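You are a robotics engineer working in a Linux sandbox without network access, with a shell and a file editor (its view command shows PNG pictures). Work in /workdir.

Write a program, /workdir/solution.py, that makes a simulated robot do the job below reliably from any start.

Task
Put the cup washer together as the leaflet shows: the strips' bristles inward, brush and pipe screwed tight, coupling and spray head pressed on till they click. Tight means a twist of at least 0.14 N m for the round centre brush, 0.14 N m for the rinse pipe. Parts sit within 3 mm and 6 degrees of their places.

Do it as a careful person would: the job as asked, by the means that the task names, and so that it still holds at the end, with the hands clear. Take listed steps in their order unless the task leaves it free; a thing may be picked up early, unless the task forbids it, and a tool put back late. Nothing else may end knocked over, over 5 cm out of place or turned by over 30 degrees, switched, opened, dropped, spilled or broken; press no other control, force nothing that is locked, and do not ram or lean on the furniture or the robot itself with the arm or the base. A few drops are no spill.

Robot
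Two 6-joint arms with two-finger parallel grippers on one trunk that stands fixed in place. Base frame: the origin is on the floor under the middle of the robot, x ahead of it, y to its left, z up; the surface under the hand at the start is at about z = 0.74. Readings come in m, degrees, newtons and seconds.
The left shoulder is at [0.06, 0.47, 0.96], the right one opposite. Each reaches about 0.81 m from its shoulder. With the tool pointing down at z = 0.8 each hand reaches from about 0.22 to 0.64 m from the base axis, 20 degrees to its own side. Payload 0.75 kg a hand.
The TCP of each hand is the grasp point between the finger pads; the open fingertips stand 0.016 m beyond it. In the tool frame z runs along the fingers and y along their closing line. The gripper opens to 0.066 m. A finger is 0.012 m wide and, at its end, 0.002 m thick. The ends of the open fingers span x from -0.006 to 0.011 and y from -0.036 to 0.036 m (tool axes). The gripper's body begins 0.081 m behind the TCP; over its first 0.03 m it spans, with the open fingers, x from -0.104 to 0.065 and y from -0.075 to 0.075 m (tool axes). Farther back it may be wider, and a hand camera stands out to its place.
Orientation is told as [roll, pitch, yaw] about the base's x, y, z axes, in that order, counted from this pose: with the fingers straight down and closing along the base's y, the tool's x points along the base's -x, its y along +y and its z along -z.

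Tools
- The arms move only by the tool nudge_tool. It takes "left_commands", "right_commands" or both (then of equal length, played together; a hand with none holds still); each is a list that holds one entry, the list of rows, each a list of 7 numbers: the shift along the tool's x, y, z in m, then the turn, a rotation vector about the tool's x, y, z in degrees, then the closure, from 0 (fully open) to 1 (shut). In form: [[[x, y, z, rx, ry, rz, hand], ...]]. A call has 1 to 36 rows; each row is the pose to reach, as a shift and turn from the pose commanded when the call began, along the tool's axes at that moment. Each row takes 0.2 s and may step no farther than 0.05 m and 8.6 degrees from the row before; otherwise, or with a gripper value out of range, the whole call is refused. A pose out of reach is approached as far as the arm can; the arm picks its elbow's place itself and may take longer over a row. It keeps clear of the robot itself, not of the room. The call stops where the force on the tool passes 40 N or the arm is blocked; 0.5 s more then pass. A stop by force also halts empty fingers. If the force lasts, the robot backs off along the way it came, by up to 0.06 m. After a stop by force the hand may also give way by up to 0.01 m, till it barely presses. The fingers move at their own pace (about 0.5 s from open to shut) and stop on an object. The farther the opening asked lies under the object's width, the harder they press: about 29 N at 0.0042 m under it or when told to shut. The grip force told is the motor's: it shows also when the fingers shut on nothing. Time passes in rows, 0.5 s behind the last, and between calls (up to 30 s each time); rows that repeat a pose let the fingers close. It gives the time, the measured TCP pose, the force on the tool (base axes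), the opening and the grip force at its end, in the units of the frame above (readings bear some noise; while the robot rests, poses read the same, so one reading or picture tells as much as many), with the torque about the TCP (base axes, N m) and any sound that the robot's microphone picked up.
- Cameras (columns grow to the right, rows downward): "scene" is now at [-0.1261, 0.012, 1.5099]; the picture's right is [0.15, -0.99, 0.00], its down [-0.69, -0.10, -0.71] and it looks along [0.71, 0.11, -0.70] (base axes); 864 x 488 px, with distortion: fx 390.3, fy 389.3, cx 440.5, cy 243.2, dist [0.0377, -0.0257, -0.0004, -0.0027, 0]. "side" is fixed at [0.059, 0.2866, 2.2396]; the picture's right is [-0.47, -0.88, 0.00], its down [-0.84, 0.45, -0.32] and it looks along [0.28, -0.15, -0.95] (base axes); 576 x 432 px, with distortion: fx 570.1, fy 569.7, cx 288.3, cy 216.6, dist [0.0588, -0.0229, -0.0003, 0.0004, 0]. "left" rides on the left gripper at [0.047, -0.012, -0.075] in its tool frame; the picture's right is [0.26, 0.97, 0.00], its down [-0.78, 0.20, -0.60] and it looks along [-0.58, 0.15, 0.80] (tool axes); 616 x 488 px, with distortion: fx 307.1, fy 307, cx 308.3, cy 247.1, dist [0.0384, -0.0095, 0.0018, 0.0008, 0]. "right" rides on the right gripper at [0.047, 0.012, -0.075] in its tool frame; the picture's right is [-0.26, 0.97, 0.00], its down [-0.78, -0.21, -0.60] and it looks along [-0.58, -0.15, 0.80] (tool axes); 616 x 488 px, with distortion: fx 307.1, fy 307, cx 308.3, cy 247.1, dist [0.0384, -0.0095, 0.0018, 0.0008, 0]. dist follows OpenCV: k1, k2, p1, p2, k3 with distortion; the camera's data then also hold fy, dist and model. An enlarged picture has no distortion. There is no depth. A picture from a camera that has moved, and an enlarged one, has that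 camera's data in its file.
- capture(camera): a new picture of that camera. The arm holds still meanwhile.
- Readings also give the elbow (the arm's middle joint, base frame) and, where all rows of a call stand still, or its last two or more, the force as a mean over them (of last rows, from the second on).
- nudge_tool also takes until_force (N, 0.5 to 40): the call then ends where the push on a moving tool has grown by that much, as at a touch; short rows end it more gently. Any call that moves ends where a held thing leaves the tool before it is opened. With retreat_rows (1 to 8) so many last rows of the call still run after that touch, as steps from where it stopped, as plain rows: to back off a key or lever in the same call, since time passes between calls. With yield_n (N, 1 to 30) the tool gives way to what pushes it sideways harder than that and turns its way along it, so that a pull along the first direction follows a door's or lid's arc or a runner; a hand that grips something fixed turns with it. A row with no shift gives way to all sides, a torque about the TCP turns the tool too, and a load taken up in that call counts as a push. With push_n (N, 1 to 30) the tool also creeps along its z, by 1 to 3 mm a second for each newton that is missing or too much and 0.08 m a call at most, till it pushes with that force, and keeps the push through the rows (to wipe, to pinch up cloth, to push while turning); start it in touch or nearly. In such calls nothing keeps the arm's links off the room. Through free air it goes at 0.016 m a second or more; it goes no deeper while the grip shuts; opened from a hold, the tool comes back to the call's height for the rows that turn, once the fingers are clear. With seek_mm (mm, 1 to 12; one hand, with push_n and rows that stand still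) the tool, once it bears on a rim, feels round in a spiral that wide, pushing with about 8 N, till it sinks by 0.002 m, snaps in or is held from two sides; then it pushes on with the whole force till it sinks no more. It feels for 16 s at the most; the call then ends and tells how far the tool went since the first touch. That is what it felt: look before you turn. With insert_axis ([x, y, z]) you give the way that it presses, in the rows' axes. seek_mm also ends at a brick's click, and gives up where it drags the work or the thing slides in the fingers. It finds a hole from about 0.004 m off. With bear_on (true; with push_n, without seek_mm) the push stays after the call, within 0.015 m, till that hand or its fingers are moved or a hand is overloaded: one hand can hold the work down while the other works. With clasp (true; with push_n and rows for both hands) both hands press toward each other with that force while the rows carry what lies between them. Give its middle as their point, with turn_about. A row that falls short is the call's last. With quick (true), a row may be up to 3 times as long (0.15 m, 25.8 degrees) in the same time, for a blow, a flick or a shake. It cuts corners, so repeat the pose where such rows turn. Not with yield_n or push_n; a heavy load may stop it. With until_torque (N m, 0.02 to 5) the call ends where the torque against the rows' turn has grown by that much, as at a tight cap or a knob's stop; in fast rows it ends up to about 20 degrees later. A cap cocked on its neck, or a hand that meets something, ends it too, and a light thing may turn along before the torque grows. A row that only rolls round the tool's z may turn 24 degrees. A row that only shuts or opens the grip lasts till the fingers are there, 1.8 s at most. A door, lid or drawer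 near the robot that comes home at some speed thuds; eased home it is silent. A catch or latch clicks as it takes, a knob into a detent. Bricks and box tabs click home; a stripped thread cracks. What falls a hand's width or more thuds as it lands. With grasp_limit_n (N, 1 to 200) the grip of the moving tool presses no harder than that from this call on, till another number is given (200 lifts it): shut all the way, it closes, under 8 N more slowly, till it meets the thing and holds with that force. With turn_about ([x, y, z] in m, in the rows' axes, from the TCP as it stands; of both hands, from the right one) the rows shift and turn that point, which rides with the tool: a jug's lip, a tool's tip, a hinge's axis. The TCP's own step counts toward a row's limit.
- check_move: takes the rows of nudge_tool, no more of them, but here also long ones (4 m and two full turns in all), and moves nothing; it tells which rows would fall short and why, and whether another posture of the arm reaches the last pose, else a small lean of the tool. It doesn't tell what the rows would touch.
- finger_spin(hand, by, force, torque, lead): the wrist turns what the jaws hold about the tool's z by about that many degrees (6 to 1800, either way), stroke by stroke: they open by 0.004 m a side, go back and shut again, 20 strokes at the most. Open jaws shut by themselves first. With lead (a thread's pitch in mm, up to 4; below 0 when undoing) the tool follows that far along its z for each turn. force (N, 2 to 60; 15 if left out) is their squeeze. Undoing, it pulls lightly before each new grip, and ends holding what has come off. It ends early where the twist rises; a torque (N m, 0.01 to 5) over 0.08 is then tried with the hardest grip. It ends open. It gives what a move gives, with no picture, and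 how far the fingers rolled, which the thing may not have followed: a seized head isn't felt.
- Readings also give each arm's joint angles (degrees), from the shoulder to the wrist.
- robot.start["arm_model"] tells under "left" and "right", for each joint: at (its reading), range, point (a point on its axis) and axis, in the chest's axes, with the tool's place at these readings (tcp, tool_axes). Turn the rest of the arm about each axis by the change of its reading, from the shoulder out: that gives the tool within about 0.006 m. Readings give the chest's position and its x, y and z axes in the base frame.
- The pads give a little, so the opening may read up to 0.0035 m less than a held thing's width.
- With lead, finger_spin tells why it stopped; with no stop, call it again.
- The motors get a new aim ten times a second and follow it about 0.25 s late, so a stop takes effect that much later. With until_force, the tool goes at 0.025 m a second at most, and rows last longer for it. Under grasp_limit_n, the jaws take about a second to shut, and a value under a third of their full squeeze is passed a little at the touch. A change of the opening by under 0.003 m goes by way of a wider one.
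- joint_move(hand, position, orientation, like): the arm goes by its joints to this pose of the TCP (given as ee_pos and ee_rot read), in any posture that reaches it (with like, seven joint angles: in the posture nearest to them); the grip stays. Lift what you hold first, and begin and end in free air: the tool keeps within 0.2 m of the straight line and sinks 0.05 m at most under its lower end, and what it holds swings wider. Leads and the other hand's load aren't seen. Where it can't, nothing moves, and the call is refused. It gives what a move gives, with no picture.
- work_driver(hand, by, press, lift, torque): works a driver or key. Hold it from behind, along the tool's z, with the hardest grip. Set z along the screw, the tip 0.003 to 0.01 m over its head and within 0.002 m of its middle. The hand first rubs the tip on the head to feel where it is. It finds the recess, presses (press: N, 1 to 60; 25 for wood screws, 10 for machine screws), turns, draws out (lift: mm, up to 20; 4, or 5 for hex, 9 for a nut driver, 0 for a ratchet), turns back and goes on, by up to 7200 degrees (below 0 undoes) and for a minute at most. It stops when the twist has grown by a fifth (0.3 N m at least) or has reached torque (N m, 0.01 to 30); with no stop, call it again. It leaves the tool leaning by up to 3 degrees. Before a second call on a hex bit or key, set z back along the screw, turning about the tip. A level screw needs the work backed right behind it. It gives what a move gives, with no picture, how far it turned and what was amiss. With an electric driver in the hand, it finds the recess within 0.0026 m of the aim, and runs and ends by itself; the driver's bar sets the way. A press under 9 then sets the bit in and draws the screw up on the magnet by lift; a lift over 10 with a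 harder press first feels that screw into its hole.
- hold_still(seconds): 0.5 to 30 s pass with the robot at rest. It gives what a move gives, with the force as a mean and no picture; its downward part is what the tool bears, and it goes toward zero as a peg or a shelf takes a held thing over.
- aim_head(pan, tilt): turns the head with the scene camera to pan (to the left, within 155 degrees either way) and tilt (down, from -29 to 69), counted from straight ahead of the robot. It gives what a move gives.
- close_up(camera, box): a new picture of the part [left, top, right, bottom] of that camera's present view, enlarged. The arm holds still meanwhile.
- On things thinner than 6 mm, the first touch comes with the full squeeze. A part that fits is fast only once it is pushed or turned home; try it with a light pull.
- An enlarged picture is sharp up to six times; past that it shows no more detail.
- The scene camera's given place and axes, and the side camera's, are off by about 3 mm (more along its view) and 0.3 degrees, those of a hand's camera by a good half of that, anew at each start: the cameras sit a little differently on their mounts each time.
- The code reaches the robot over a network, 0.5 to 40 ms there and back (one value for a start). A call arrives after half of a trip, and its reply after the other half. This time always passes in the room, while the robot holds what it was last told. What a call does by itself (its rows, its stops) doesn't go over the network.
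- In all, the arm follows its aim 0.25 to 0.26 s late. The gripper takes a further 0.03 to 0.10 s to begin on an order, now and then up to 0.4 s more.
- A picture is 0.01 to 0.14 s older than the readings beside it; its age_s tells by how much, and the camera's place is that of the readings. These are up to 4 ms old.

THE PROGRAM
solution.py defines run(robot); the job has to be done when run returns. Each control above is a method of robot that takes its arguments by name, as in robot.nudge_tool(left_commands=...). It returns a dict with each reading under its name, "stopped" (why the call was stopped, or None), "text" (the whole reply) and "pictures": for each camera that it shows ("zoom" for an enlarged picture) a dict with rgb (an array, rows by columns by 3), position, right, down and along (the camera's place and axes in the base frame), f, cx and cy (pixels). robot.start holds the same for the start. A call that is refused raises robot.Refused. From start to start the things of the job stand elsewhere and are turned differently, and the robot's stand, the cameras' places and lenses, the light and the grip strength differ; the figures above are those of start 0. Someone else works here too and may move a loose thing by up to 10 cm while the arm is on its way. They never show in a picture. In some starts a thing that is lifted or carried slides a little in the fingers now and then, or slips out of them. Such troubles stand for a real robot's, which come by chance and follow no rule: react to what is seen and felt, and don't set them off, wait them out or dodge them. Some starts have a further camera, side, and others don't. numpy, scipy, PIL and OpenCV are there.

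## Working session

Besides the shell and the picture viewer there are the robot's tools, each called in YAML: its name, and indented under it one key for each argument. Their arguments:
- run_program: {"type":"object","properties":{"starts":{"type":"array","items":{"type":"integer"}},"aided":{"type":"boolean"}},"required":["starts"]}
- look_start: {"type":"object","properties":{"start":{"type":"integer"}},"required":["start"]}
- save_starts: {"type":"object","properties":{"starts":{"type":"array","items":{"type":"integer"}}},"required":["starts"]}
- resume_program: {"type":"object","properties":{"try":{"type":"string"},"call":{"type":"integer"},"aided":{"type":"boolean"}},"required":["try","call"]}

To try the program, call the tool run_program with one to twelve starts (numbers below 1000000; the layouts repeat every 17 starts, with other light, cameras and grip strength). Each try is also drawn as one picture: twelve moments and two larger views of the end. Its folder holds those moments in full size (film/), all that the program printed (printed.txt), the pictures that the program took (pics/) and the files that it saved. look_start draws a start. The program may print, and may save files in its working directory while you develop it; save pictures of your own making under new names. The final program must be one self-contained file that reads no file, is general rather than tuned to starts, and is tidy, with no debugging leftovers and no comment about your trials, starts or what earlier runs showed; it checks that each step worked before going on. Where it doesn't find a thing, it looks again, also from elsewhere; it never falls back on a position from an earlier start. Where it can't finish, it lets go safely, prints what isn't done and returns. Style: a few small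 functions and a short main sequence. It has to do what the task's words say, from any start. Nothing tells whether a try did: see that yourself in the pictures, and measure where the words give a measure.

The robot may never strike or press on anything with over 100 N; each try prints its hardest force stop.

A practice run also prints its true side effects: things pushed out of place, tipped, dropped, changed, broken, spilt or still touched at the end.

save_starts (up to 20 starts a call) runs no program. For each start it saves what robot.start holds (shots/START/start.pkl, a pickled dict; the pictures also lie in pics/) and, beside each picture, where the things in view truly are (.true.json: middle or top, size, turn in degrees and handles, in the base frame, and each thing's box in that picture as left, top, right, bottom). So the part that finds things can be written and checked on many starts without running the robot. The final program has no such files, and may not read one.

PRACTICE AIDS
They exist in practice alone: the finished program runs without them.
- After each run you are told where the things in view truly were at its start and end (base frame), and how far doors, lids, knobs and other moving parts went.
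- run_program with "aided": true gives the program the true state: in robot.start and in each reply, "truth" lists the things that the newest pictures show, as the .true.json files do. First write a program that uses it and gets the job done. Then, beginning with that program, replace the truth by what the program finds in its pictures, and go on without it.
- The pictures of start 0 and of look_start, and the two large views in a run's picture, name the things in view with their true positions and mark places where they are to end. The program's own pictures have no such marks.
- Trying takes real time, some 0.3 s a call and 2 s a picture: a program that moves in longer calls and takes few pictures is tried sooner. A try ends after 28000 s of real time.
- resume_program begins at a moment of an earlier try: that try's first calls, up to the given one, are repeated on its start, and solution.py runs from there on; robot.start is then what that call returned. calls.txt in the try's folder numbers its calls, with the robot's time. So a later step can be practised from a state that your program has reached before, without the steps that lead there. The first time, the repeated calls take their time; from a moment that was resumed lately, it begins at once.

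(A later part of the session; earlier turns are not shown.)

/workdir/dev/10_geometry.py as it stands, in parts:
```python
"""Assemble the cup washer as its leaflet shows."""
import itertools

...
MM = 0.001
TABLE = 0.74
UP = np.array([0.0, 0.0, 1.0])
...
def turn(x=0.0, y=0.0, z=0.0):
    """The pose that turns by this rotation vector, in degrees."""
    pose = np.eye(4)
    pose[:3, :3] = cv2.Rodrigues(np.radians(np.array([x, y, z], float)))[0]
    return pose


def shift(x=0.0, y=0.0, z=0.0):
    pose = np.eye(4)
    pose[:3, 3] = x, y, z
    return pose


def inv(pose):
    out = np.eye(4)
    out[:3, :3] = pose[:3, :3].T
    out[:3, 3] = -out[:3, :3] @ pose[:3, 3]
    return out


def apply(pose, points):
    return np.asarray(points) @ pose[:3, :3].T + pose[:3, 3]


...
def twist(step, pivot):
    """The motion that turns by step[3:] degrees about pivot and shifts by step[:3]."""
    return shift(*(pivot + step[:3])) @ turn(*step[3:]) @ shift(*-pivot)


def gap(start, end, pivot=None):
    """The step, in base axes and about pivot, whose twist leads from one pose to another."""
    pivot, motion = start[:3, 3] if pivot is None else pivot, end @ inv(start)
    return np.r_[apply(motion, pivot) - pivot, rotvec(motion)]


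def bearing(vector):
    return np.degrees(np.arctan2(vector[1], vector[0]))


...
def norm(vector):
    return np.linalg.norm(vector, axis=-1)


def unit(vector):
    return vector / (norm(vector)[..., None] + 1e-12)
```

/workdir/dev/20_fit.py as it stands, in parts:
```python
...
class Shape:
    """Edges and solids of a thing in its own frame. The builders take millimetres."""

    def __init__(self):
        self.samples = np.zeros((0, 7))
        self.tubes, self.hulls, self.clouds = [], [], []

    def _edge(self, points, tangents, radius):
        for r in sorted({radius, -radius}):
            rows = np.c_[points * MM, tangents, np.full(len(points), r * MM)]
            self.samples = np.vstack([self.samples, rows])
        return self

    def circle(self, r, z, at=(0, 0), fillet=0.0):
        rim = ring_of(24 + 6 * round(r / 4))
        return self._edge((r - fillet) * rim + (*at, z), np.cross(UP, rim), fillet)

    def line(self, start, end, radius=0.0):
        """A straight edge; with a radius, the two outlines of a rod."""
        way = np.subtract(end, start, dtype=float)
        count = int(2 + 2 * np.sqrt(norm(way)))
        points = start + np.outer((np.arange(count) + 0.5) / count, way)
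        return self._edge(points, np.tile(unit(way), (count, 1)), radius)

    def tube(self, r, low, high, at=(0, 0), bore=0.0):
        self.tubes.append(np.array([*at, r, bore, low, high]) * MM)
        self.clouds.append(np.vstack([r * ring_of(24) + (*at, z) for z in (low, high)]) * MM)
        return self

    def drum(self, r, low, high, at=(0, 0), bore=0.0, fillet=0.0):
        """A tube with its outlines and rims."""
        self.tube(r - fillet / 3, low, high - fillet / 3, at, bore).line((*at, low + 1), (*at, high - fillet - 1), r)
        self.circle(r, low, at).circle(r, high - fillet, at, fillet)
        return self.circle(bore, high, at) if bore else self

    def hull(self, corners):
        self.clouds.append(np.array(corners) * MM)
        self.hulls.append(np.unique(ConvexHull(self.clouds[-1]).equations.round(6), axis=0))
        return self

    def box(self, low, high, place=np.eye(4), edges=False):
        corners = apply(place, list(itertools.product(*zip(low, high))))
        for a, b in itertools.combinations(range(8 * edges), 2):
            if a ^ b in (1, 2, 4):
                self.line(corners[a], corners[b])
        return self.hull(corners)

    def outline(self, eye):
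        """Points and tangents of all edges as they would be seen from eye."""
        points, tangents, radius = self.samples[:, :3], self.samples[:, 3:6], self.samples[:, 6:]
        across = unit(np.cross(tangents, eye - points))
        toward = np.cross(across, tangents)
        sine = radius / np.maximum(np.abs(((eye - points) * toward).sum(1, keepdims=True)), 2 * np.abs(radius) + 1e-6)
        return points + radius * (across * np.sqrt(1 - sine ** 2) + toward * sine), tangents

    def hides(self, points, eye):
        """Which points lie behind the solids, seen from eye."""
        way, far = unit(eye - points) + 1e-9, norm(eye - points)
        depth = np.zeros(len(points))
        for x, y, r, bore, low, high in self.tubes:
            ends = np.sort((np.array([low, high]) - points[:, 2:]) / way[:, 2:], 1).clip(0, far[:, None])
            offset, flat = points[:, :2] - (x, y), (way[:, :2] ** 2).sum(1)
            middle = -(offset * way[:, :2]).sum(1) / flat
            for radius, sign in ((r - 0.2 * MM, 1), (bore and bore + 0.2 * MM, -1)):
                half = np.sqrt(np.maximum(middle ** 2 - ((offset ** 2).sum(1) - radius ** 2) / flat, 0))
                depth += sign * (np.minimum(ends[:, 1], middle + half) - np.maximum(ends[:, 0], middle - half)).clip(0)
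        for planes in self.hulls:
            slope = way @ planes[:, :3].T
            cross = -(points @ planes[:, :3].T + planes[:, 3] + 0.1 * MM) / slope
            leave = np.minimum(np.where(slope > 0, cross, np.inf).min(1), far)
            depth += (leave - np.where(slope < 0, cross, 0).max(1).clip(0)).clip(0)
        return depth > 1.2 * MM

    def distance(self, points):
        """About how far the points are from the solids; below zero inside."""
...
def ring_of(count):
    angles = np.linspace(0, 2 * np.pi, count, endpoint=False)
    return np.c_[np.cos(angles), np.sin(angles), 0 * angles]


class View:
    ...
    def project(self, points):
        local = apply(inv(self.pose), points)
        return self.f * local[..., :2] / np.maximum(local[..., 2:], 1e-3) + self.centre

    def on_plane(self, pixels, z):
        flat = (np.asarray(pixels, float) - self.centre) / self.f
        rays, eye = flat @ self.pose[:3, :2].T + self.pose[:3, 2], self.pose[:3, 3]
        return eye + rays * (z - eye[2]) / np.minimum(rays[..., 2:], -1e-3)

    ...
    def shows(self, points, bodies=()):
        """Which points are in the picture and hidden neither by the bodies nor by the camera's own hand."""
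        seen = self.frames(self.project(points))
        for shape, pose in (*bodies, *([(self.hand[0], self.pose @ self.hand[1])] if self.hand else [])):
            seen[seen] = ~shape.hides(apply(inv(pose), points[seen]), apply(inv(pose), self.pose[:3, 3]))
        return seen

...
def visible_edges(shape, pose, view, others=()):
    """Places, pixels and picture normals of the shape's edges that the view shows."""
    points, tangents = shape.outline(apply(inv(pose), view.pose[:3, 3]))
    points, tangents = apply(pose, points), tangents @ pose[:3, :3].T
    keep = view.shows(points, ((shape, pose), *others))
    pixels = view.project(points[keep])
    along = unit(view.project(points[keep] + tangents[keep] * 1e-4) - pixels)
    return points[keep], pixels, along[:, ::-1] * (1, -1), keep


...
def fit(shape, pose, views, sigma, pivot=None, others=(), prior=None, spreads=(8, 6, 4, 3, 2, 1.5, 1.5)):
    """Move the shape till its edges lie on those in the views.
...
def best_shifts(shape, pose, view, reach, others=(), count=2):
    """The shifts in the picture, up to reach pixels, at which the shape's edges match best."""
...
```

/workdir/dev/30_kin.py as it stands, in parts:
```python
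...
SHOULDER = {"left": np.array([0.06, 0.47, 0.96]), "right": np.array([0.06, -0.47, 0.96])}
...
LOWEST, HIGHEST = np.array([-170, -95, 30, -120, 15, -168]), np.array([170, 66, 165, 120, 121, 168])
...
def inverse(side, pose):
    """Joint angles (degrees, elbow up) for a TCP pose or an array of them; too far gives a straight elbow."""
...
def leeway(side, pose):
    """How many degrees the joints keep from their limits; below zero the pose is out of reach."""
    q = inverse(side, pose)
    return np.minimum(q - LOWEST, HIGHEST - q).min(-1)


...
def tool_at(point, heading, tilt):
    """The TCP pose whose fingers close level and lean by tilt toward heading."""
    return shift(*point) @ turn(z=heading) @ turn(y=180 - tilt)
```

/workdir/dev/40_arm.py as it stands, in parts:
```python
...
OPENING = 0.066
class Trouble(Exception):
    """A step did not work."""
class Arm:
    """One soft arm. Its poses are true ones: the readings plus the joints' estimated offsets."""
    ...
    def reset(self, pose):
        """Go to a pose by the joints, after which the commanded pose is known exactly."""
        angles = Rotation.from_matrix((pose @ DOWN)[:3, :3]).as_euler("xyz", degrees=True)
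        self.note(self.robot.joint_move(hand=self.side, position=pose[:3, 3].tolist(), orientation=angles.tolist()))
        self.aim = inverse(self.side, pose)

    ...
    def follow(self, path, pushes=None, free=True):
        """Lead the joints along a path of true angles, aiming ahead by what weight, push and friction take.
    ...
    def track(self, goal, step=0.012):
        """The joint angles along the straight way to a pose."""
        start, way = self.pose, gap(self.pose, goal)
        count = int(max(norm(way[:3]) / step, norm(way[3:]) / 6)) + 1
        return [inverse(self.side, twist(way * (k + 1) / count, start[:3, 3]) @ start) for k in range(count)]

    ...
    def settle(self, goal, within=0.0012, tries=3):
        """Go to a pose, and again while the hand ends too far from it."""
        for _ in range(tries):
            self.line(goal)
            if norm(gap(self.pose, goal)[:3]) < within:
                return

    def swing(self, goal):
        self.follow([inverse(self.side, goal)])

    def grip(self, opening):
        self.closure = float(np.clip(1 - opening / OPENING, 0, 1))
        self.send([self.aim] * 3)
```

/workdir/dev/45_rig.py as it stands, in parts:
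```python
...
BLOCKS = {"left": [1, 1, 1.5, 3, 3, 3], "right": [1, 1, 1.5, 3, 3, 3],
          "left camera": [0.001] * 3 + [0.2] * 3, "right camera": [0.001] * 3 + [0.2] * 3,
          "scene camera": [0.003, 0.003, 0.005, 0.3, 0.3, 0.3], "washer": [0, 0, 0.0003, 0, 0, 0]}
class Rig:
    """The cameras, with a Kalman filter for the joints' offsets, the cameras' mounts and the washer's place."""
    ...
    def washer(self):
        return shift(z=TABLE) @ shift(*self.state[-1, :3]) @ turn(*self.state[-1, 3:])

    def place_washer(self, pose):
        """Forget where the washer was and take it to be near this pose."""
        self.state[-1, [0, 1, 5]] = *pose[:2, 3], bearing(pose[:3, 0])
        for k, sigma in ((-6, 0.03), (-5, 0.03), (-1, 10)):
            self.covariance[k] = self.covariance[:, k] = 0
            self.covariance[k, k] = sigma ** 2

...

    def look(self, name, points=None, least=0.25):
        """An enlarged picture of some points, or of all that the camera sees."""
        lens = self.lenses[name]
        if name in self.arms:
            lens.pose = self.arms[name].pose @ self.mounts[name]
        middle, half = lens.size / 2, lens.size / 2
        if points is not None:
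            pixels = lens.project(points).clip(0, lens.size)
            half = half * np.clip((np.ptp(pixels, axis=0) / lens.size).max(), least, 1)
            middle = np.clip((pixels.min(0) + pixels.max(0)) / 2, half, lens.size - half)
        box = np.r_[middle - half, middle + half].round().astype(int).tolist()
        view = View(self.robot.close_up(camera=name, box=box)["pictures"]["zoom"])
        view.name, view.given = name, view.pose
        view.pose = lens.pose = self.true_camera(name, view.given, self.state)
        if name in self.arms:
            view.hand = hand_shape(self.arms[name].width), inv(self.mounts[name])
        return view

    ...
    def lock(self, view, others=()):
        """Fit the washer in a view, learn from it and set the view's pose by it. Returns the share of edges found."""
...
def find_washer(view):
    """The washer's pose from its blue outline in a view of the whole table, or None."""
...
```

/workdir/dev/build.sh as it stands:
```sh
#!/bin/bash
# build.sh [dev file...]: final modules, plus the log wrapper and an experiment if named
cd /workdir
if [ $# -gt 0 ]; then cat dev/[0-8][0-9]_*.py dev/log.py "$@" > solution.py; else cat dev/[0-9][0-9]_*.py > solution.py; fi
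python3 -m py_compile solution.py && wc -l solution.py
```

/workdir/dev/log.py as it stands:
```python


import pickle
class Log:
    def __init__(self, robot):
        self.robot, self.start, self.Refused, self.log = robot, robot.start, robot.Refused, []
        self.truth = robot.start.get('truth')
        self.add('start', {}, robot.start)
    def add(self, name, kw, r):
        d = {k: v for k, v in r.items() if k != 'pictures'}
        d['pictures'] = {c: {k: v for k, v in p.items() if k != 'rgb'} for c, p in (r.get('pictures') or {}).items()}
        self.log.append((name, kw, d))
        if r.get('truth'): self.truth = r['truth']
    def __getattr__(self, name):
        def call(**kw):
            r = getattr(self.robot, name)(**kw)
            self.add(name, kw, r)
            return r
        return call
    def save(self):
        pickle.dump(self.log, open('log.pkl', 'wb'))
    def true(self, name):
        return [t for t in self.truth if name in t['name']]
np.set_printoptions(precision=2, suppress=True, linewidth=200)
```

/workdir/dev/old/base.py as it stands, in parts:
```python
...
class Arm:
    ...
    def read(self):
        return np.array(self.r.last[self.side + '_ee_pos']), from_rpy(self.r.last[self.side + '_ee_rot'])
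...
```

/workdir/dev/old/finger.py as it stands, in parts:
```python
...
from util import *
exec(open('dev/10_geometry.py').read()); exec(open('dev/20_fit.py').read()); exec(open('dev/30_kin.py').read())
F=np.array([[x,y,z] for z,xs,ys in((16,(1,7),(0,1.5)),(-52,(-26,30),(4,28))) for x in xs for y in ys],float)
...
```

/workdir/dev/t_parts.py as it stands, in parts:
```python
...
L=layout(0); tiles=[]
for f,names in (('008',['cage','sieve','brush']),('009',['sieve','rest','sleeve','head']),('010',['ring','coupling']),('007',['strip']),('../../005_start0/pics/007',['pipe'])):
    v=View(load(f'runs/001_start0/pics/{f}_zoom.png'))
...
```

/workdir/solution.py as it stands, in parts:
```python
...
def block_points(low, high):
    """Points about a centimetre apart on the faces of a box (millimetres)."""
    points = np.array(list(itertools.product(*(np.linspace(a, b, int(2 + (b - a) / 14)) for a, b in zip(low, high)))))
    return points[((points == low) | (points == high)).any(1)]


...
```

View /workdir/view/a.png

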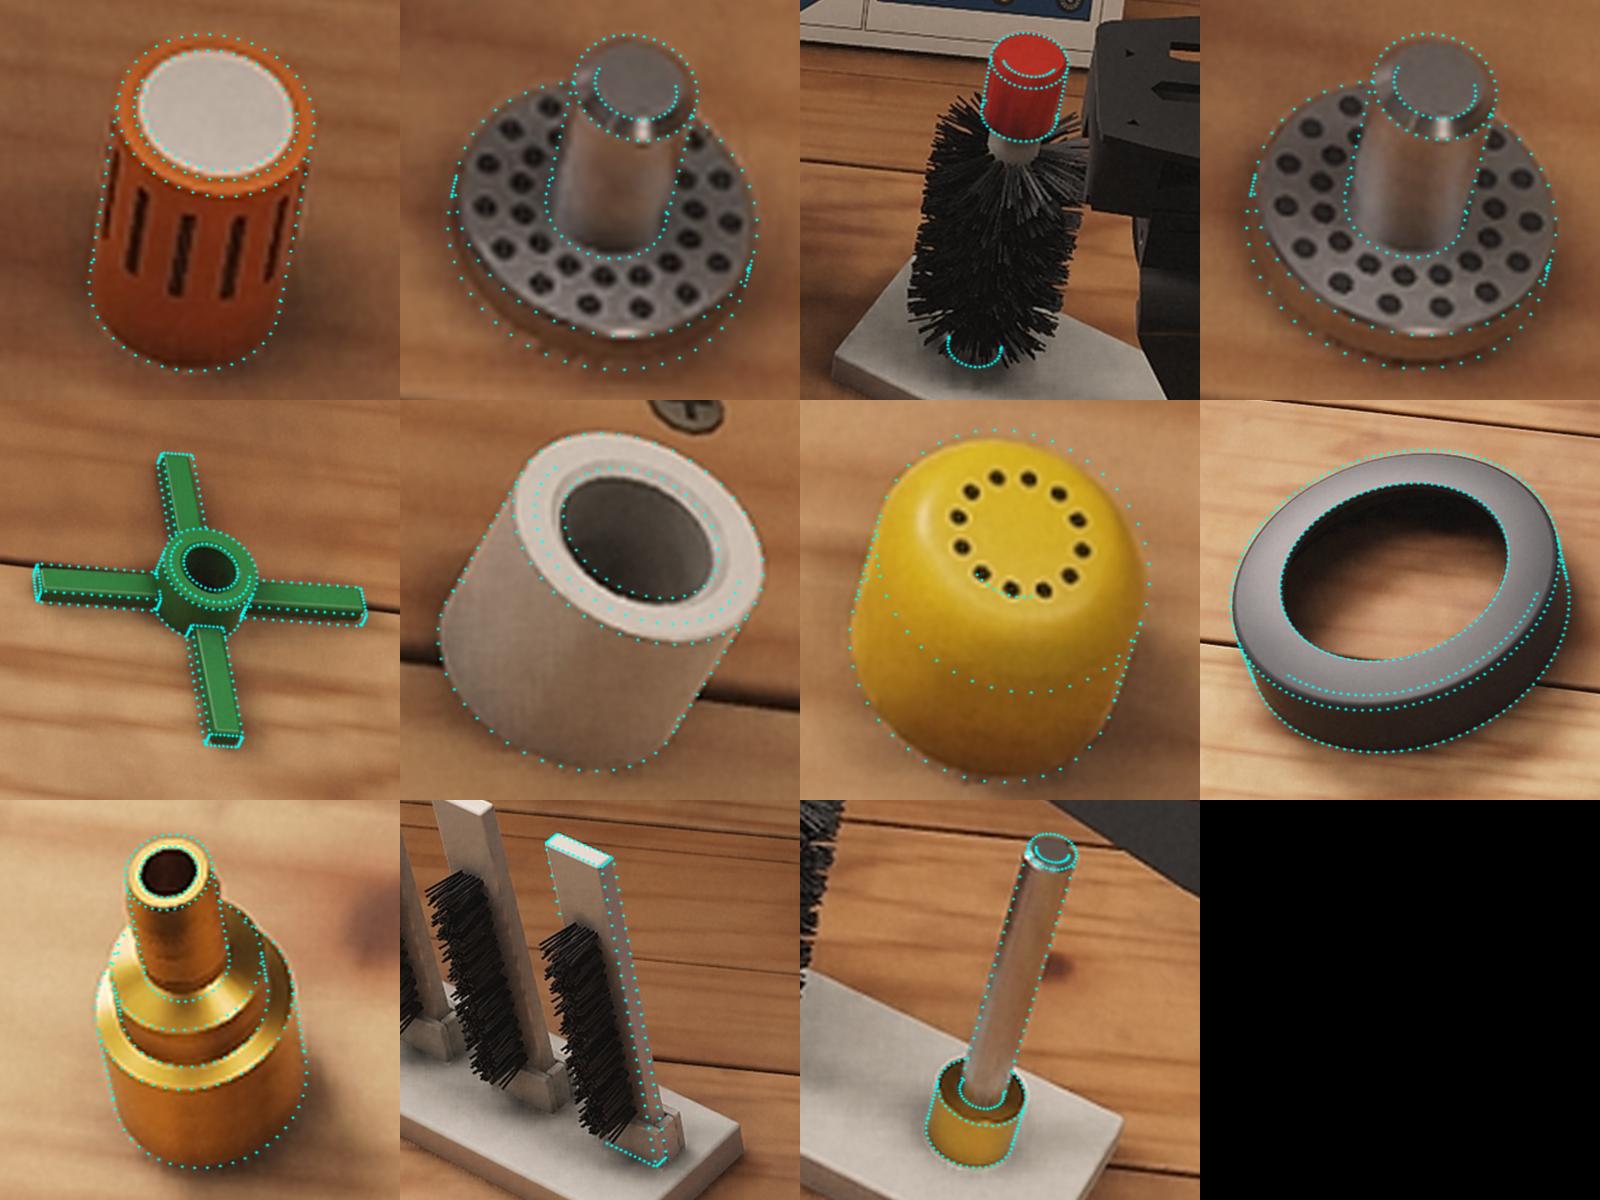

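```bash
cd /workdir; python3 - <<'E'
s=open('dev/20_fit.py').read()
a=s.index('    def __init__(self):\n        self.samples'); b=s.index('    def hull(self')
s=s[:a]+'''    def __init__(self):
        self.samples = np.zeros((0, 10))
        self.tubes, self.hulls, self.clouds = [], [], []

    def _edge(self, points, tangents, radius, facing):
        for r in sorted({radius, -radius}):
            rows = np.c_[points * MM, tangents, 0 * points + facing, np.full(len(points), r * MM)]
            self.samples = np.vstack([self.samples, rows])
        return self

    def circle(self, r, z, at=(0, 0), fillet=0.0):
        """A level rim; a fillet above zero rounds it off as an upper one, below zero as a lower one."""
        rim = ring_of(24 + 6 * round(r / 4))
        facing = unit(rim + np.sign(fillet) * UP) * (fillet != 0)
        return self._edge((r - abs(fillet)) * rim + (*at, z - fillet), np.cross(UP, rim), abs(fillet), facing)

    def line(self, start, end, radius=0.0, facing=(0, 0, 0)):
        """A straight edge; with a radius, the outlines of a rod, or of its quarter that faces one way."""
        way = np.subtract(end, start, dtype=float)
        count = int(2 + 2 * np.sqrt(norm(way)))
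        points = start + np.outer((np.arange(count) + 0.5) / count, way)
        return self._edge(points, np.tile(unit(way), (count, 1)), radius, unit(np.array(facing, float)))

    def tube(self, r, low, high, at=(0, 0), bore=0.0):
        self.tubes.append(np.array([*at, r, bore, low, high]) * MM)
        self.clouds.append(np.vstack([r * ring_of(24) + (*at, z) for z in (low, high)]) * MM)
        return self

    def drum(self, r, low, high, at=(0, 0), bore=0.0, top=0.0, foot=0.0):
        """A tube with its outlines and rims; top and foot are its fillets."""
        self.tube(r - top / 3, low + foot / 3, high - top / 3, at, bore)
        self.line((*at, low + foot + 0.5), (*at, high - top - 0.5), r).circle(r, low, at, -foot).circle(r, high, at, top)
        return self.circle(bore, high, at) if bore else self

'''+s[b:]
a=s.index('    def outline(self'); b=s.index('    def hides(self')
s=s[:a]+'''    def outline(self, eye):
        """Points and tangents of all edges as they would be seen from eye, and which of them exist from there."""
        points, tangents, facing, radius = np.split(self.samples, (3, 6, 9), axis=1)
        across = unit(np.cross(tangents, eye - points))
        toward = np.cross(across, tangents)
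        sine = radius / np.maximum(np.abs(((eye - points) * toward).sum(1, keepdims=True)), 2 * np.abs(radius) + 1e-6)
        bulge = radius * (across * np.sqrt(1 - sine ** 2) + toward * sine)
        return points + bulge, tangents, (unit(bulge) * facing).sum(1) >= 0.68 * norm(facing)

'''+s[b:]
s=s.replace('''    points, tangents = shape.outline(apply(inv(pose), view.pose[:3, 3]))
    points, tangents = apply(pose, points), tangents @ pose[:3, :3].T
    keep = view.shows(points, ((shape, pose), *others))
''','''    points, tangents, keep = shape.outline(apply(inv(pose), view.pose[:3, 3]))
    points, tangents = apply(pose, points), tangents @ pose[:3, :3].T
    keep[keep] = view.shows(points[keep], ((shape, pose), *others))
''')
open('dev/20_fit.py','w').write(s)
E
cat > dev/25_shapes.py <<'E'
# ---------------------------------------------------------------- the washer, its parts and the hand

POT, CAGE, SIEVE, STUD, NIPPLE = (-68, 0), (26, -54), (118, -52), (72, 0), (120, 54)


def washer_shape():
    shape = Shape().box((-146.8, -78.8, 7), (146.8, 78.8, 30.8))
    corners = np.array([(-144.5, -76.5, 0), (144.5, -76.5, 0), (144.5, 76.5, 0), (-144.5, 76.5, 0)])
    for (z, sign), k in itertools.product(((9.5, -1), (28.5, 1)), range(4)):
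        shape.line(corners[k - 1] + z * UP, corners[k] + z * UP, 3.5, unit(corners[k - 1] + corners[k]) + sign * UP)
    shape.drum(64.3, 32, 154, POT, 60.2).circle(11, 39.5, POT).circle(2.7, 55, POT)
    shape.drum(16, 32, 46, CAGE, 13).drum(19, 32, 40.5, SIEVE, 16)
    shape.drum(13, 32, 44, STUD).drum(4.6, 44, 59, STUD, top=1)
    shape.drum(13, 32, 38.5, NIPPLE).drum(7.4, 38.5, 57.5, NIPPLE, top=1.5)
    for k, side in itertools.product(range(4), (1, -1)):
        rib = [(56, 13.9), (48, 13.9), (48, 9.5), (46, 9.5), (46, 16.2), (56, 16.2)]
        rib = apply(shift(*POT, 152) @ turn(z=45 + 90 * k), [(x, side * y, 0) for x, y in rib])
        for a in (0, 3, 4):
            shape.line(rib[a], rib[a + 1])
    return shape


def rest_shape():
    shape = Shape().drum(12.6, 0, 18, bore=7, top=1)
    for k in range(4):
        shape.box((12, -4.2, 0), (45.7, 4.2, 5.5), turn(z=90 * k), edges=True)
    return shape


def hand_shape(opening):
    """The fingers, in the tool's frame."""
    shape = Shape()
    for side in (1, -1):
        shape.hull([(x, side * (y + opening / 2 / MM), z) for z, xs, ys in
                    ((17, (0, 8), (0, 2)), (-52, (-28, 29), (3, 28)), (-81, (-20, 20), (3, 28))) for x in xs for y in ys])
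    return shape


WASHER = washer_shape()
TABLE_TOP = Shape().box((-2000, -2000, -50), (2000, 2000, 0)), shift(z=TABLE)
SHAPES = {
    "cage": Shape().drum(12, 0, 38, top=1.5, foot=1.5).circle(9, 38),
    "sieve": Shape().drum(15, 0, 5, top=0.7, foot=1.5).drum(6, 5, 28, top=1.5),
    "coupling": Shape().drum(14, 0, 22, foot=1).drum(10.5, 22, 32).drum(5.7, 36, 56, bore=3.7),
    "brush": Shape().tube(24, 12, 112).drum(12.6, 123, 151, top=2, foot=1),
    "strip": Shape().box((-3, -12, 0), (3, 12, 140), edges=True).box((3, -12, 20), (19, 12, 114)),
    "ring": Shape().drum(68.5, 0, 34, bore=47.5, top=4, foot=1),
    "pipe": Shape().drum(13, 0, 20).drum(6.5, 20, 125, top=1.5),
    "sleeve": Shape().drum(12, 0, 26, bore=7, top=0.7, foot=0.7),
    "rest": rest_shape(),
    "head": Shape().drum(12, 0, 22, top=5.5, foot=1.5),
}


E
cat > dev/50_plan.py <<'E'
# ---------------------------------------------------------------- choosing grasps

ALOFT = TABLE + 0.21


@dataclass
class Kind:
    """How a kind of part is held and where it goes, in millimetres."""
    width: float  # between the fingers
    tips: float  # height of the fingertips on the part
    seat: tuple  # its foot in the washer's frame
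    depth: float  # how far it slides into its seat
    folds: int = 24  # how often it looks the same in one turn
    pull: float = 0  # how far it must be drawn out of its stand


KINDS = {
    "cage": Kind(24, 19, (*CAGE, 32), 14),
    "sieve": Kind(12, 11.5, (*SIEVE, 32), 8.5),
    "coupling": Kind(28, 4, (*NIPPLE, 38.5), 19),
    "brush": Kind(26, 128, (*POT, 39.5), 15.5, pull=16),
    "strip": Kind(24, 123, (*POT, 34), 118, folds=1, pull=20),
    "ring": Kind(21, 12, (*POT, 146), 8),
    "pipe": Kind(13, 95, (*STUD, 44), 15, pull=16),
    "sleeve": Kind(24, 6, (*STUD, 64), 105),
    "rest": Kind(26, 3.5, (*STUD, 90), 79, folds=4),
    "head": Kind(24, 3.5, (*STUD, 155), 14),
}


class Part:
    def __init__(self, name, channel=0):
        self.name, self.kind, self.shape = name, KINDS[name], SHAPES[name]
        self.seat = shift(*MM * np.array(self.kind.seat))
        if name == "strip":
            self.seat = self.seat @ turn(z=45 + 90 * channel) @ shift(x=0.052) @ turn(z=180)
        self.pose, self.placed = None, False
        self.spins = np.array([turn(z=360 * k / self.kind.folds) for k in range(self.kind.folds)])

    def grasps(self):
        """The TCP poses on the part, each with its tilt and the width that it spans."""
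        headings = {"strip": (0, 90, 180, 270), "rest": (45,), "ring": (90, 270)}.get(self.name, (0,))
        at = (0.058 if self.name == "ring" else 0, 0, self.kind.tips * MM)
        for heading, tilt in itertools.product(headings, range(-30, 61, 10)):
            width = 6 if self.name == "strip" and heading % 180 else self.kind.width
            yield pinch(at, heading, tilt), tilt, width * MM


def pinch(point, heading, tilt):
    """The TCP pose whose pads lie on the vertical through a point, with their lowest corner as high as the point."""
    pose = tool_at(point, heading, tilt) @ shift(-0.003, 0, -0.007)
    return shift(z=point[2] - apply(pose, [(0, 0, 0.016), (0.008, 0, 0.016)])[:, 2].min()) @ pose


def block_points(low, high):
    """Points about a centimetre apart on the faces of a box (millimetres)."""
    points = np.array(list(itertools.product(*(np.linspace(a, b, int(2 + (b - a) / 14)) for a, b in zip(low, high)))))
    return points[((points == low) | (points == high)).any(1)]


BODY = MM * np.vstack([block_points(*corners) for corners in (
    ((-30, -75, -108), (30, 75, -81)), ((30, -22, -100), (66, 22, -72)),
    ((-104, -24, -150), (-55, 24, -100)), ((-30, -32, -235), (30, 32, -120)))])


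def hand_points(opening):
    """Points on the hand in the tool's frame, and the margin that each is to keep."""
    tips = [(0, 0, 16), (8, 0, 16), (0, 2, 16), (8, 2, 16)]
    finger = np.linspace(tips, [(-28, 3, -52), (29, 3, -52), (-28, 28, -52), (29, 28, -52)], 10).reshape(-1, 3) * MM
    points = np.vstack([finger + (0, opening / 2, 0), finger * (1, -1, 1) - (0, opening / 2, 0), BODY])
    return points, np.interp(points[:, 2], (-0.08, 0.016), (0.008, 0.0018))


def clearance(poses, points, margins, bodies):
    """By how many times their margins (up to three) the points keep off the bodies, for each pose."""
    points = points @ np.swapaxes(poses[:, :3, :3], 1, 2) + poses[:, None, :3, 3]
    nearest = np.full(points.shape[:2], 1.0)
    for shape, pose in bodies:
        cloud = apply(pose, np.vstack(shape.clouds))
        close = ((points > cloud.min(0) - 0.025) & (points < cloud.max(0) + 0.025)).all(-1)
        if close.any():
            nearest[close] = np.minimum(nearest[close], shape.distance(apply(inv(pose), points[close])))
    return np.minimum(nearest / margins, 3).min(1)


def comfort(side, poses, rise, opening, bodies):
    """How good it is to come straight down by rise to each pose; -inf where it can't be done."""
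    slack = np.minimum(leeway(side, poses), leeway(side, shift(z=rise) @ poses))
    room, able = np.full(len(poses), 3.0), slack > 0
    for height in np.arange(0, rise + 0.03, 0.02):
        if able.any():
            room[able] = np.minimum(room[able], clearance(shift(z=height) @ poses[able], *hand_points(opening), bodies))
            able &= room > 1
    return np.where(able, np.minimum(slack, 15) / 5 + room - np.abs(inverse(side, poses)[:, 3]) / 60, -np.inf)


def aloft(side, pose, load=0.0):
    """The pose from which the hand, with a load that hangs so far below it, can swing over everything."""
    pose = shift(z=max(ALOFT + max(load, 0.02) - pose[2, 3], 0)) @ pose
    inward = unit((SHOULDER[side] - pose[:3, 3]) * (1, 1, 0))
    return next((near for near in (shift(*inward * k * 0.01) @ pose for k in range(25)) if inverse(side, near)[2] > LOWEST[2]), pose)


def highest(side, pose, load=0.0):
    """The pose as far straight above this one as the arm reaches, up to the height for swinging."""
    rises = np.linspace(max(ALOFT + max(load, 0.02) - pose[2, 3], 0), 0, 20)
    return next((up for up in (shift(z=rise) @ pose for rise in rises) if leeway(side, up) > 0), pose)


E
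sed -i 's/^import itertools$/import itertools\nfrom dataclasses import dataclass/' dev/10_geometry.py
cat > dev/60_skills.py <<'E'
# ---------------------------------------------------------------- picking and placing

GAPE = 0.016


class Cell:
    """The robot and all that is known of the things on the table."""

    def __init__(self, robot):
        self.robot = robot
        self.arms = {side: Arm(robot, side) for side in SHOULDER}
        self.rig = Rig(robot, self.arms)
        self.parts = [Part(name, k) for name in KINDS for k in range(4 if name == "strip" else 1)]
        self.stands = []

    def bodies(self, but=None):
        """The parts and stands as (shape, pose) pairs."""
        poses = [self.rig.washer @ part.seat if part.placed else part.pose for part in self.parts]
        return [(part.shape, pose) for part, pose in zip(self.parts, poses) if part is not but and pose is not None] + self.stands

    def obstacles(self, but=None):
        return [TABLE_TOP, (WASHER, self.rig.washer), *self.bodies(but)]


@dataclass
class Hold:
    """A part in a hand: grasp is the TCP's pose on the part, spin the part's turn in its seat."""
    arm: Arm
    part: Part
    grasp: np.ndarray
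    width: float
    spin: np.ndarray

    @property
    def pose(self):
        return self.arm.pose @ inv(self.grasp)


def choose_hold(cell, part, goal, depth, sides=tuple(SHOULDER)):
    """The best way for one hand to take the part and bring it down on goal, and the part's pose to match; or None."""
    options, obstacles = [], cell.obstacles(part)
    for side, (grasp, tilt, width) in itertools.product(sides, part.grasps()):
        pick = comfort(side, part.pose @ part.spins @ grasp, part.kind.pull * MM + 0.02, width + GAPE, obstacles)
        if pick.max() > -np.inf:
            place = comfort(side, goal @ part.spins @ grasp, depth + 0.015, width + GAPE / 2, obstacles)
            hold = Hold(cell.arms[side], part, grasp, width, part.spins[place.argmax()])
            options.append((pick.max() + place.max() - abs(tilt - 12) / 15, hold, part.pose @ part.spins[pick.argmax()]))
    score, hold, pose = max(options, key=lambda option: option[0], default=(-np.inf, None, None))
    if score == -np.inf:
        return None
    part.pose = pose
    return hold


def rise(arm, load=0.0):
    """Go straight up, then to where the arm can swing."""
    top = highest(arm.side, arm.pose, load)
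    arm.follow(arm.track(top, 0.03) + [inverse(arm.side, aloft(arm.side, top, load))])


def come_over(arm, goal, load=0.0):
    """Swing over a pose and come straight down to it."""
    top = highest(arm.side, goal, load)
    count = int((top[2, 3] - goal[2, 3]) / 0.03) + 2
    descent = [shift(z=height) @ goal for height in np.linspace(top[2, 3] - goal[2, 3], 0, count)]
    arm.follow([inverse(arm.side, pose) for pose in (aloft(arm.side, top, load), *descent)])


def withdraw(arm):
    rise(arm)
    arm.swing(arm.home)


def around(shape, pose, margin):
    cloud = apply(pose, np.vstack(shape.clouds))
    return np.vstack([cloud + margin * step for step in ring_of(4)])


def spot(cell, hold, reach):
    """Find the loose part anew with the hand's camera, up to reach from where it was thought to be."""
    part, arm = hold.part, hold.arm
    view = cell.rig.look(arm.side, around(part.shape, part.pose, reach + 0.01), least=0.5)
    others, middle = cell.obstacles(part)[1:], apply(part.pose, (0, 0, part.kind.tips * MM))
    pixels = view.f * reach / norm(middle - view.pose[:3, 3])
    guesses = [shift(*view.on_plane(view.project(middle) + step, middle[2]) - middle) @ part.pose
               for step in best_shifts(part.shape, part.pose, view, pixels, others)]
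    lean = 1.5 if part.kind.pull else 0.2
    sigma = np.array([reach, reach, 0.001, lean, lean, 4 * (part.kind.folds < 24)])
    fits = [fit(part.shape, guess, [view], sigma, middle, others, part.pose) for guess in guesses + [part.pose]]
    pose, share, _ = max(fits, key=lambda result: result[1])
    note("spot", view, part, pose, share)
    if share < 0.3:
        raise Trouble(f"the {part.name} is not where it was seen")
    part.pose = pose


def pick(cell, hold):
    arm, part = hold.arm, hold.part
    arm.closure = 1 - (hold.width + GAPE) / OPENING
    top = np.vstack(part.shape.clouds)[:, 2].max() - part.kind.tips * MM
    come_over(arm, shift(z=top + 0.02) @ part.pose @ hold.grasp)
    spot(cell, hold, 0.012)
    arm.settle(shift(z=top + 0.002) @ part.pose @ hold.grasp, 0.002)
    spot(cell, hold, 0.004)
    arm.settle(part.pose @ hold.grasp, 0.0016)
    hold.grasp = inv(part.pose) @ arm.pose
    arm.grip(0)
    note("width", arm.width, hold.width)
    if abs(arm.width + 0.001 - hold.width) > 0.004:
        raise Trouble(f"the fingers missed the {part.name}")
    hold.grasp = hold.grasp @ shift(y=0) 
    arm.line(shift(z=part.kind.pull * MM + 0.015) @ arm.pose, 0.008)
    part.pose = None
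    rise(arm, hold.grasp[2, 3])


def sight(cell, hold, goal):
    """Measure, in one picture, the held part and the washer. Returns the hand's pose that puts the part on goal (washer's frame)."""
    arm, part, rig = hold.arm, hold.part, cell.rig
    view = rig.look(arm.side, np.vstack([around(part.shape, pose, 0.04) for pose in (hold.pose, rig.washer @ goal)]), least=0.6)
    hand = view.pose @ inv(rig.camera_in_hand(arm.side))
    prior = hand @ inv(hold.grasp)
    sigma = np.array([0.002, 0.002, 0.001, 1.5, 1.5, 2 * (part.kind.folds < 24)])
    pose, share, _ = fit(part.shape, prior, [view], sigma, hand[:3, 3])
    note("held", view, part, pose, share, prior)
    if share < 0.25:
        raise Trouble(f"the {part.name} is not seen in the fingers")
    hold.grasp, before = inv(pose) @ hand, view.pose
    share = rig.lock(view, [(part.shape, pose), *cell.bodies(part)])
    pose = view.pose @ inv(before) @ pose
    note("lock", view, part, pose, share, rig.washer, goal)
    return rig.washer @ goal @ inv(pose) @ arm.pose


def insert(cell, hold):
    """Bring the held part over its seat, line it up and slide it in. Returns how far it is still above the seat."""
    arm, part = hold.arm, hold.part
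    seat, depth = part.seat @ hold.spin, part.kind.depth * MM
    come_over(arm, shift(z=depth + 0.015) @ cell.rig.washer @ seat @ hold.grasp, hold.grasp[2, 3])
    home = sight(cell, hold, seat)
    for attempt in range(4):
        arm.settle(shift(z=depth + 0.003) @ home)
        home = sight(cell, hold, seat)
        arm.settle(shift(z=depth + 0.002) @ home, 0.0009, 4)
        note("hover", gap(arm.pose, home))
        arm.line(shift(z=depth - 0.007) @ home, 0.003, free=False)
        note("entered", gap(arm.pose, home), arm.reply[arm.side + "_contact_force"])
        if arm.pose[2, 3] - home[2, 3] < depth - 0.0035:
            break
        home = sight(cell, hold, seat)
    else:
        raise Trouble(f"the {part.name} does not go in")
    home = shift(*(arm.pose - home)[:2, 3]) @ home
    arm.line(shift(z=-0.003) @ home, 0.006, free=False)
    note("down", gap(arm.pose, home), arm.reply[arm.side + "_contact_force"], arm.reply["text"][-200:])
    return home


def press(arm, force):
    here = arm.read + arm.offset
    arm.follow([here] * 6, np.outer(np.linspace(0.2, 1, 6), -force * UP), free=False)


def release(hold):
    hold.arm.follow([hold.arm.read + hold.arm.offset], free=False)
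    hold.arm.grip(hold.width + GAPE / 2)


E
python3 - <<'E'
s=open('dev/45_rig.py').read()
s=s.replace('''    def look(self, name''','''    def camera_in_hand(self, side):
        return self.mounts[side] @ twist(dict(zip(BLOCKS, self.state))[side + " camera"], np.zeros(3))

    def look(self, name''')
open('dev/45_rig.py','w').write(s)
s=open('dev/log.py').read()
s+='''
NOTES = []
def g6(g): return np.round(np.asarray(g) * [1e3, 1e3, 1e3, 1, 1, 1], 1)
def note(tag, *a):
    n = len(LOG.log) - 1
    if a and isinstance(a[0], View):
        view, part, pose, share = a[:4]
        NOTES.append(dict(tag=tag, n=n, name=part.name, cam=view.pose, pose=pose, share=share, width=ARMS[view.name].width if view.name in ARMS else None, hand=view.hand and view.hand[1], extra=a[4:]))
        if tag == 'spot': print(n, ' spot', part.name, round(share, 2), g6(gap(part.pose, pose)))
        elif tag == 'held': print(n, ' held', round(share, 2), g6(gap(a[4], pose)), end='')
        elif tag == 'lock': print(' lock', round(share, 2), 'part in seat', g6(gap(np.eye(4), inv(a[4] @ a[5]) @ pose)))
        else: print(n, '', tag, part.name, round(share, 2))
    else: print(n, '', tag, *[g6(x) if isinstance(x, np.ndarray) and x.shape == (6,) else x for x in a])
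TRUE = {'cage': 'tablet cage', 'sieve': 'sieve', 'coupling': 'coupling', 'brush': 'centre brush', 'strip': 'brush strip', 'ring': 'pot ring', 'pipe': 'rinse pipe', 'sleeve': 'valve sleeve', 'rest': 'cup rest', 'head': 'spray head'}
def true_poses(robot, name):
    ts = [t for t in robot.true(TRUE[name]) if 'holder' not in t['name']]
    return [shift(*t['centre'][:2], t['foot_top_z'][0]) @ turn(z=t['yaw'] - 90 * (name == 'strip')) @ shift(x=-0.009 * (name == 'strip')) for t in ts]
'''
s=s.replace("        self.truth = robot.start.get('truth')","        global LOG\n        LOG = self\n        self.truth = robot.start.get('truth')").replace("pickle.dump(self.log, open('log.pkl', 'wb'))","pickle.dump(self.log, open('log.pkl', 'wb')); pickle.dump(NOTES, open('notes.pkl', 'wb'))")
open('dev/log.py','w').write(s)
E
cat > dev/e7.py <<'E'
def scene_look(rig):
    v = rig.look('scene', apply(rig.washer, MM * np.array([(x, y, z) for x in (-230, 230) for y in (-160, 160) for z in (0, 170)])))
    rig.place_washer(find_washer(v)); return rig.lock(v)
def calibrate(cell):
    for side, arm in cell.arms.items():
        c = cell.rig.washer[:3, 3]; h = bearing(c - SHOULDER[side])
        pose = aloft(side, tool_at(c - 0.14 * unit((c - SHOULDER[side]) * (1, 1, 0)), h, 15))
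        arm.swing(pose); v = cell.rig.look(side); print('calib', side, round(cell.rig.lock(v, cell.bodies()), 2), arm.offset); arm.swing(arm.home)
def begin(robot):
    global ARMS
    cell = Cell(robot); ARMS = cell.arms; rig = cell.rig
    for a in cell.arms.values(): a.reset(a.home)
    robot.aim_head(pan=0, tilt=50)
    v = rig.look('scene'); rig.place_washer(find_washer(v))
    for name in KINDS:
        for part, pose in zip([p for p in cell.parts if p.name == name], true_poses(robot, name)): part.pose = pose
    scene_look(rig); calibrate(cell)
    return cell
def run(robot):
    robot = Log(robot)
    try:
        cell = begin(robot)
        for part in cell.parts[:3]:
            hold = choose_hold(cell, part, cell.rig.washer @ part.seat, part.kind.depth * MM)
            if hold is None: print(part.name, 'no hold'); continue
            print(part.name, hold.arm.side, 'tilt', round(np.degrees(np.arccos(-hold.grasp[2, 2]))), inverse(hold.arm.side, part.pose @ hold.grasp).round(), inverse(hold.arm.side, cell.rig.washer @ part.seat @ hold.spin @ hold.grasp).round())
            try:
                pick(cell, hold); home = insert(cell, hold)
                if part.name == 'coupling':
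                    for f in (8, 15, 25):
                        press(hold.arm, f); note('pressed', gap(hold.arm.pose, home), hold.arm.reply[hold.arm.side + '_contact_force'], hold.arm.reply['text'][-120:])
                sight(cell, hold, part.seat @ hold.spin); part.placed = True
            except Trouble as e: print('TROUBLE', e)
            release(hold); withdraw(hold.arm)
        scene_look(cell.rig)
    finally:
        robot.save()
E
dev/build.sh dev/e7.py
```

```text
963 solution.py
```

run_program:
  starts: [1]
  aided: true

```text
start 1: the program ran to its end; ended at 191 s after 123 calls; force stops 0; side effects: none; picture: runs/011_start1/film.png
truly, at the start (base frame, m): blue cup washer middle [0.44, -0.056, 0.817], turned -84.0 degrees; brush strip middle [0.614, 0.339, 0.826], turned -80.0 degrees; brush strip middle [0.624, 0.288, 0.826], turned -80.0 degrees; brush strip middle [0.633, 0.237, 0.826], turned -80.0 degrees; brush strip middle [0.643, 0.186, 0.826], turned -80.0 degrees; grey pot ring middle [0.474, 0.212, 0.757], turned 122.0 degrees; drain sieve middle [0.309, -0.129, 0.754], turned -173.0 degrees; orange tablet cage middle [0.324, 0.194, 0.759], turned 43.0 degrees; white valve sleeve middle [0.282, -0.215, 0.753], turned -107.0 degrees; green cup rest middle [0.333, -0.328, 0.749], turned 82.0 degrees; round centre brush middle [0.513, -0.31, 0.831], turned 105.0 degrees; brass hose coupling middle [0.301, 0.049, 0.768], turned 174.0 degrees; rinse pipe middle [0.536, -0.397, 0.818], turned 105.0 degrees; yellow spray head middle [0.575, -0.174, 0.751], turned -175.0 degrees; peg holder middle [0.524, -0.35, 0.755], turned -75.0 degrees; mustard dip middle [0.365, -0.54, 0.751], turned -93.0 degrees
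truly, at the end (base frame, m): blue cup washer middle [0.44, -0.056, 0.817], turned -84.0 degrees; brush strip middle [0.614, 0.339, 0.826], turned -80.0 degrees; brush strip middle [0.624, 0.288, 0.826], turned -80.0 degrees; brush strip middle [0.633, 0.237, 0.826], turned -80.0 degrees; brush strip middle [0.643, 0.186, 0.826], turned -80.0 degrees; grey pot ring middle [0.474, 0.212, 0.757], turned 122.0 degrees; drain sieve middle [0.402, -0.179, 0.788], turned 171.0 degrees; orange tablet cage middle [0.389, -0.088, 0.793], turned 111.0 degrees; white valve sleeve middle [0.282, -0.215, 0.753], turned -107.0 degrees; green cup rest middle [0.333, -0.328, 0.749], turned 82.0 degrees; round centre brush middle [0.513, -0.31, 0.831], turned 105.0 degrees; brass hose coupling middle [0.507, -0.169, 0.809], turned 171.0 degrees; rinse pipe middle [0.536, -0.397, 0.818], turned 105.0 degrees; yellow spray head middle [0.575, -0.174, 0.751], turned -175.0 degrees; mustard dip middle [0.365, -0.54, 0.751], turned -93.0 degrees; herb dip middle [0.365, -0.635, 0.751], turned -89.0 degrees
ld 0.63 [ 0.  -0.7 -0.1 -0.7 -0.1 -0. ] lock 0.85 part in seat [ 0.2 -2.1 10.7 -0.8  0.3 -0.2]
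56  hover [ -0.1   0.  -10.9  -0.2  -0.1   0. ]
57  entered [-1.1 -1.  -7.  -0.2  0.2 -0.1] [-4.4, -4.5, 6.3]
58  held 0.61 [ 0.6  0.4 -0.6  0.2 -0.6 -0. ] lock 0.81 part in seat [ 2.6  0.4  6.6 -0.3 -1.   0. ]
61  held 0.7 [ 0.1 -0.2 -0.2  0.2 -0.2 -0. ] lock 0.84 part in seat [-0.6 -0.  10.7  0.3 -0.1 -0.1]
63  hover [ -0.4  -0.6 -10.3  -0.1   0.2   0.4]
64  entered [-0.3 -0.3 -2.5 -0.   0.1 -0. ] [-0.4, 0.5, 0.1]
65  down [-0.6 -0.5  0.2 -0.2  0.2 -0. ] [0.1, -1.4, 5.0] joints allow a turn about the tool's z of: [170.0, -170.0]
chest position: [-0.0001, 0.0001, 0.9599]
chest axes: [[1.0, 0.0, 0.0001], [0.0, 1.0, 0.0], [-0.0001, 0.0, 1.0]]
head pan, tilt: [-0.1, 49.9]
66  held 0.62 [ 1.1  0.4 -0.2  0.3 -1.   0. ] lock 0.82 part in seat [ 2.4 -0.2 -0.3 -0.4 -1.3  0.1]
coupling right tilt 20 [ 68.  48.  76. -15.  40.  40.] [33. 38. 87.  2. 35. -5.]
72  spot coupling 0.62 [4.6 2.  1.8 0.1 0.1 0. ]
75  spot coupling 0.6 [-0.1  0.2  0.6  0.1  0.  -0. ]
78  width 0.0266 0.028
82  held 0.61 [ 1.1 -2.4  0.3 -0.9 -0.1  0. ] lock 0.82 part in seat [-1.8 -0.4 34.5 -0.3  0.4  0.1]
86  held 0.64 [-0.3  0.1  0.4  1.7  0.4 -0. ] lock 0.86 part in seat [-0.4  0.5 22.7  1.5 -0.6  0.1]
89  hover [  0.2  -0.  -21.5  -0.1  -0.1   0. ]
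90  entered [  0.   -0.5 -16.2   0.   -0.1  -0.1] [-5.3, -5.2, 5.6]
91  held 0.67 [-0.2 -0.2  0.2 -0.7  0.8  0. ] lock 0.87 part in seat [-0.4  0.3 16.2 -0.1  1.4 -0. ]
95  held 0.67 [ 0.  -0.1  0.  -0.1  0.1  0. ] lock 0.86 part in seat [-0.3  0.4 20.7  0.2  0.2  0.2]
98  hover [ -0.    0.6 -20.5   0.1  -0.1   0.2]
99  entered [ -2.1  -1.1 -19.7  -0.3   0.8  -0.1] [-0.7, -1.4, 1.8]
100  held 0.67 [-0.  -0.   0.   0.  -0.1  0. ] lock 0.88 part in seat [ 2.4 -0.6 19.5 -0.4 -0.7 -0.1]
104  held 0.68 [ 0.  -0.1  0.  -0.  -0.  -0. ] lock 0.83 part in seat [ 0.2 -0.1 23.2 -0.3 -0.3  0.4]
108  hover [ -0.6  -1.  -21.1  -0.2   0.1  -0. ]
109  entered [ -0.5  -0.9 -17.3  -0.1   0.1  -0.1] [-6.0, -3.0, 5.3]
110  held 0.66 [-0.1 -0.1  0.1 -0.5  0.6  0. ] lock 0.86 part in seat [ 0.6  0.3 17.6 -0.2  0.8  0.1]
114  held 0.66 [ 0.  -0.   0.  -0.1  0.  -0. ] lock 0.85 part in seat [-0.2 -0.7 20.5 -0.1  0.1  0.1]
116  hover [  0.1   0.8 -20.8   0.1  -0.1   0.1]
117  entered [ -0.2  -0.3 -17.7  -0.2   0.1  -0.1] [-1.0, -1.3, 2.9]
118  held 0.64 [-0.  -0.  -0.  -0.1  0.1  0. ] lock 0.85 part in seat [ 0.4  0.1 17.4  0.1 -0.1  0.1]
TROUBLE the coupling does not go in
```

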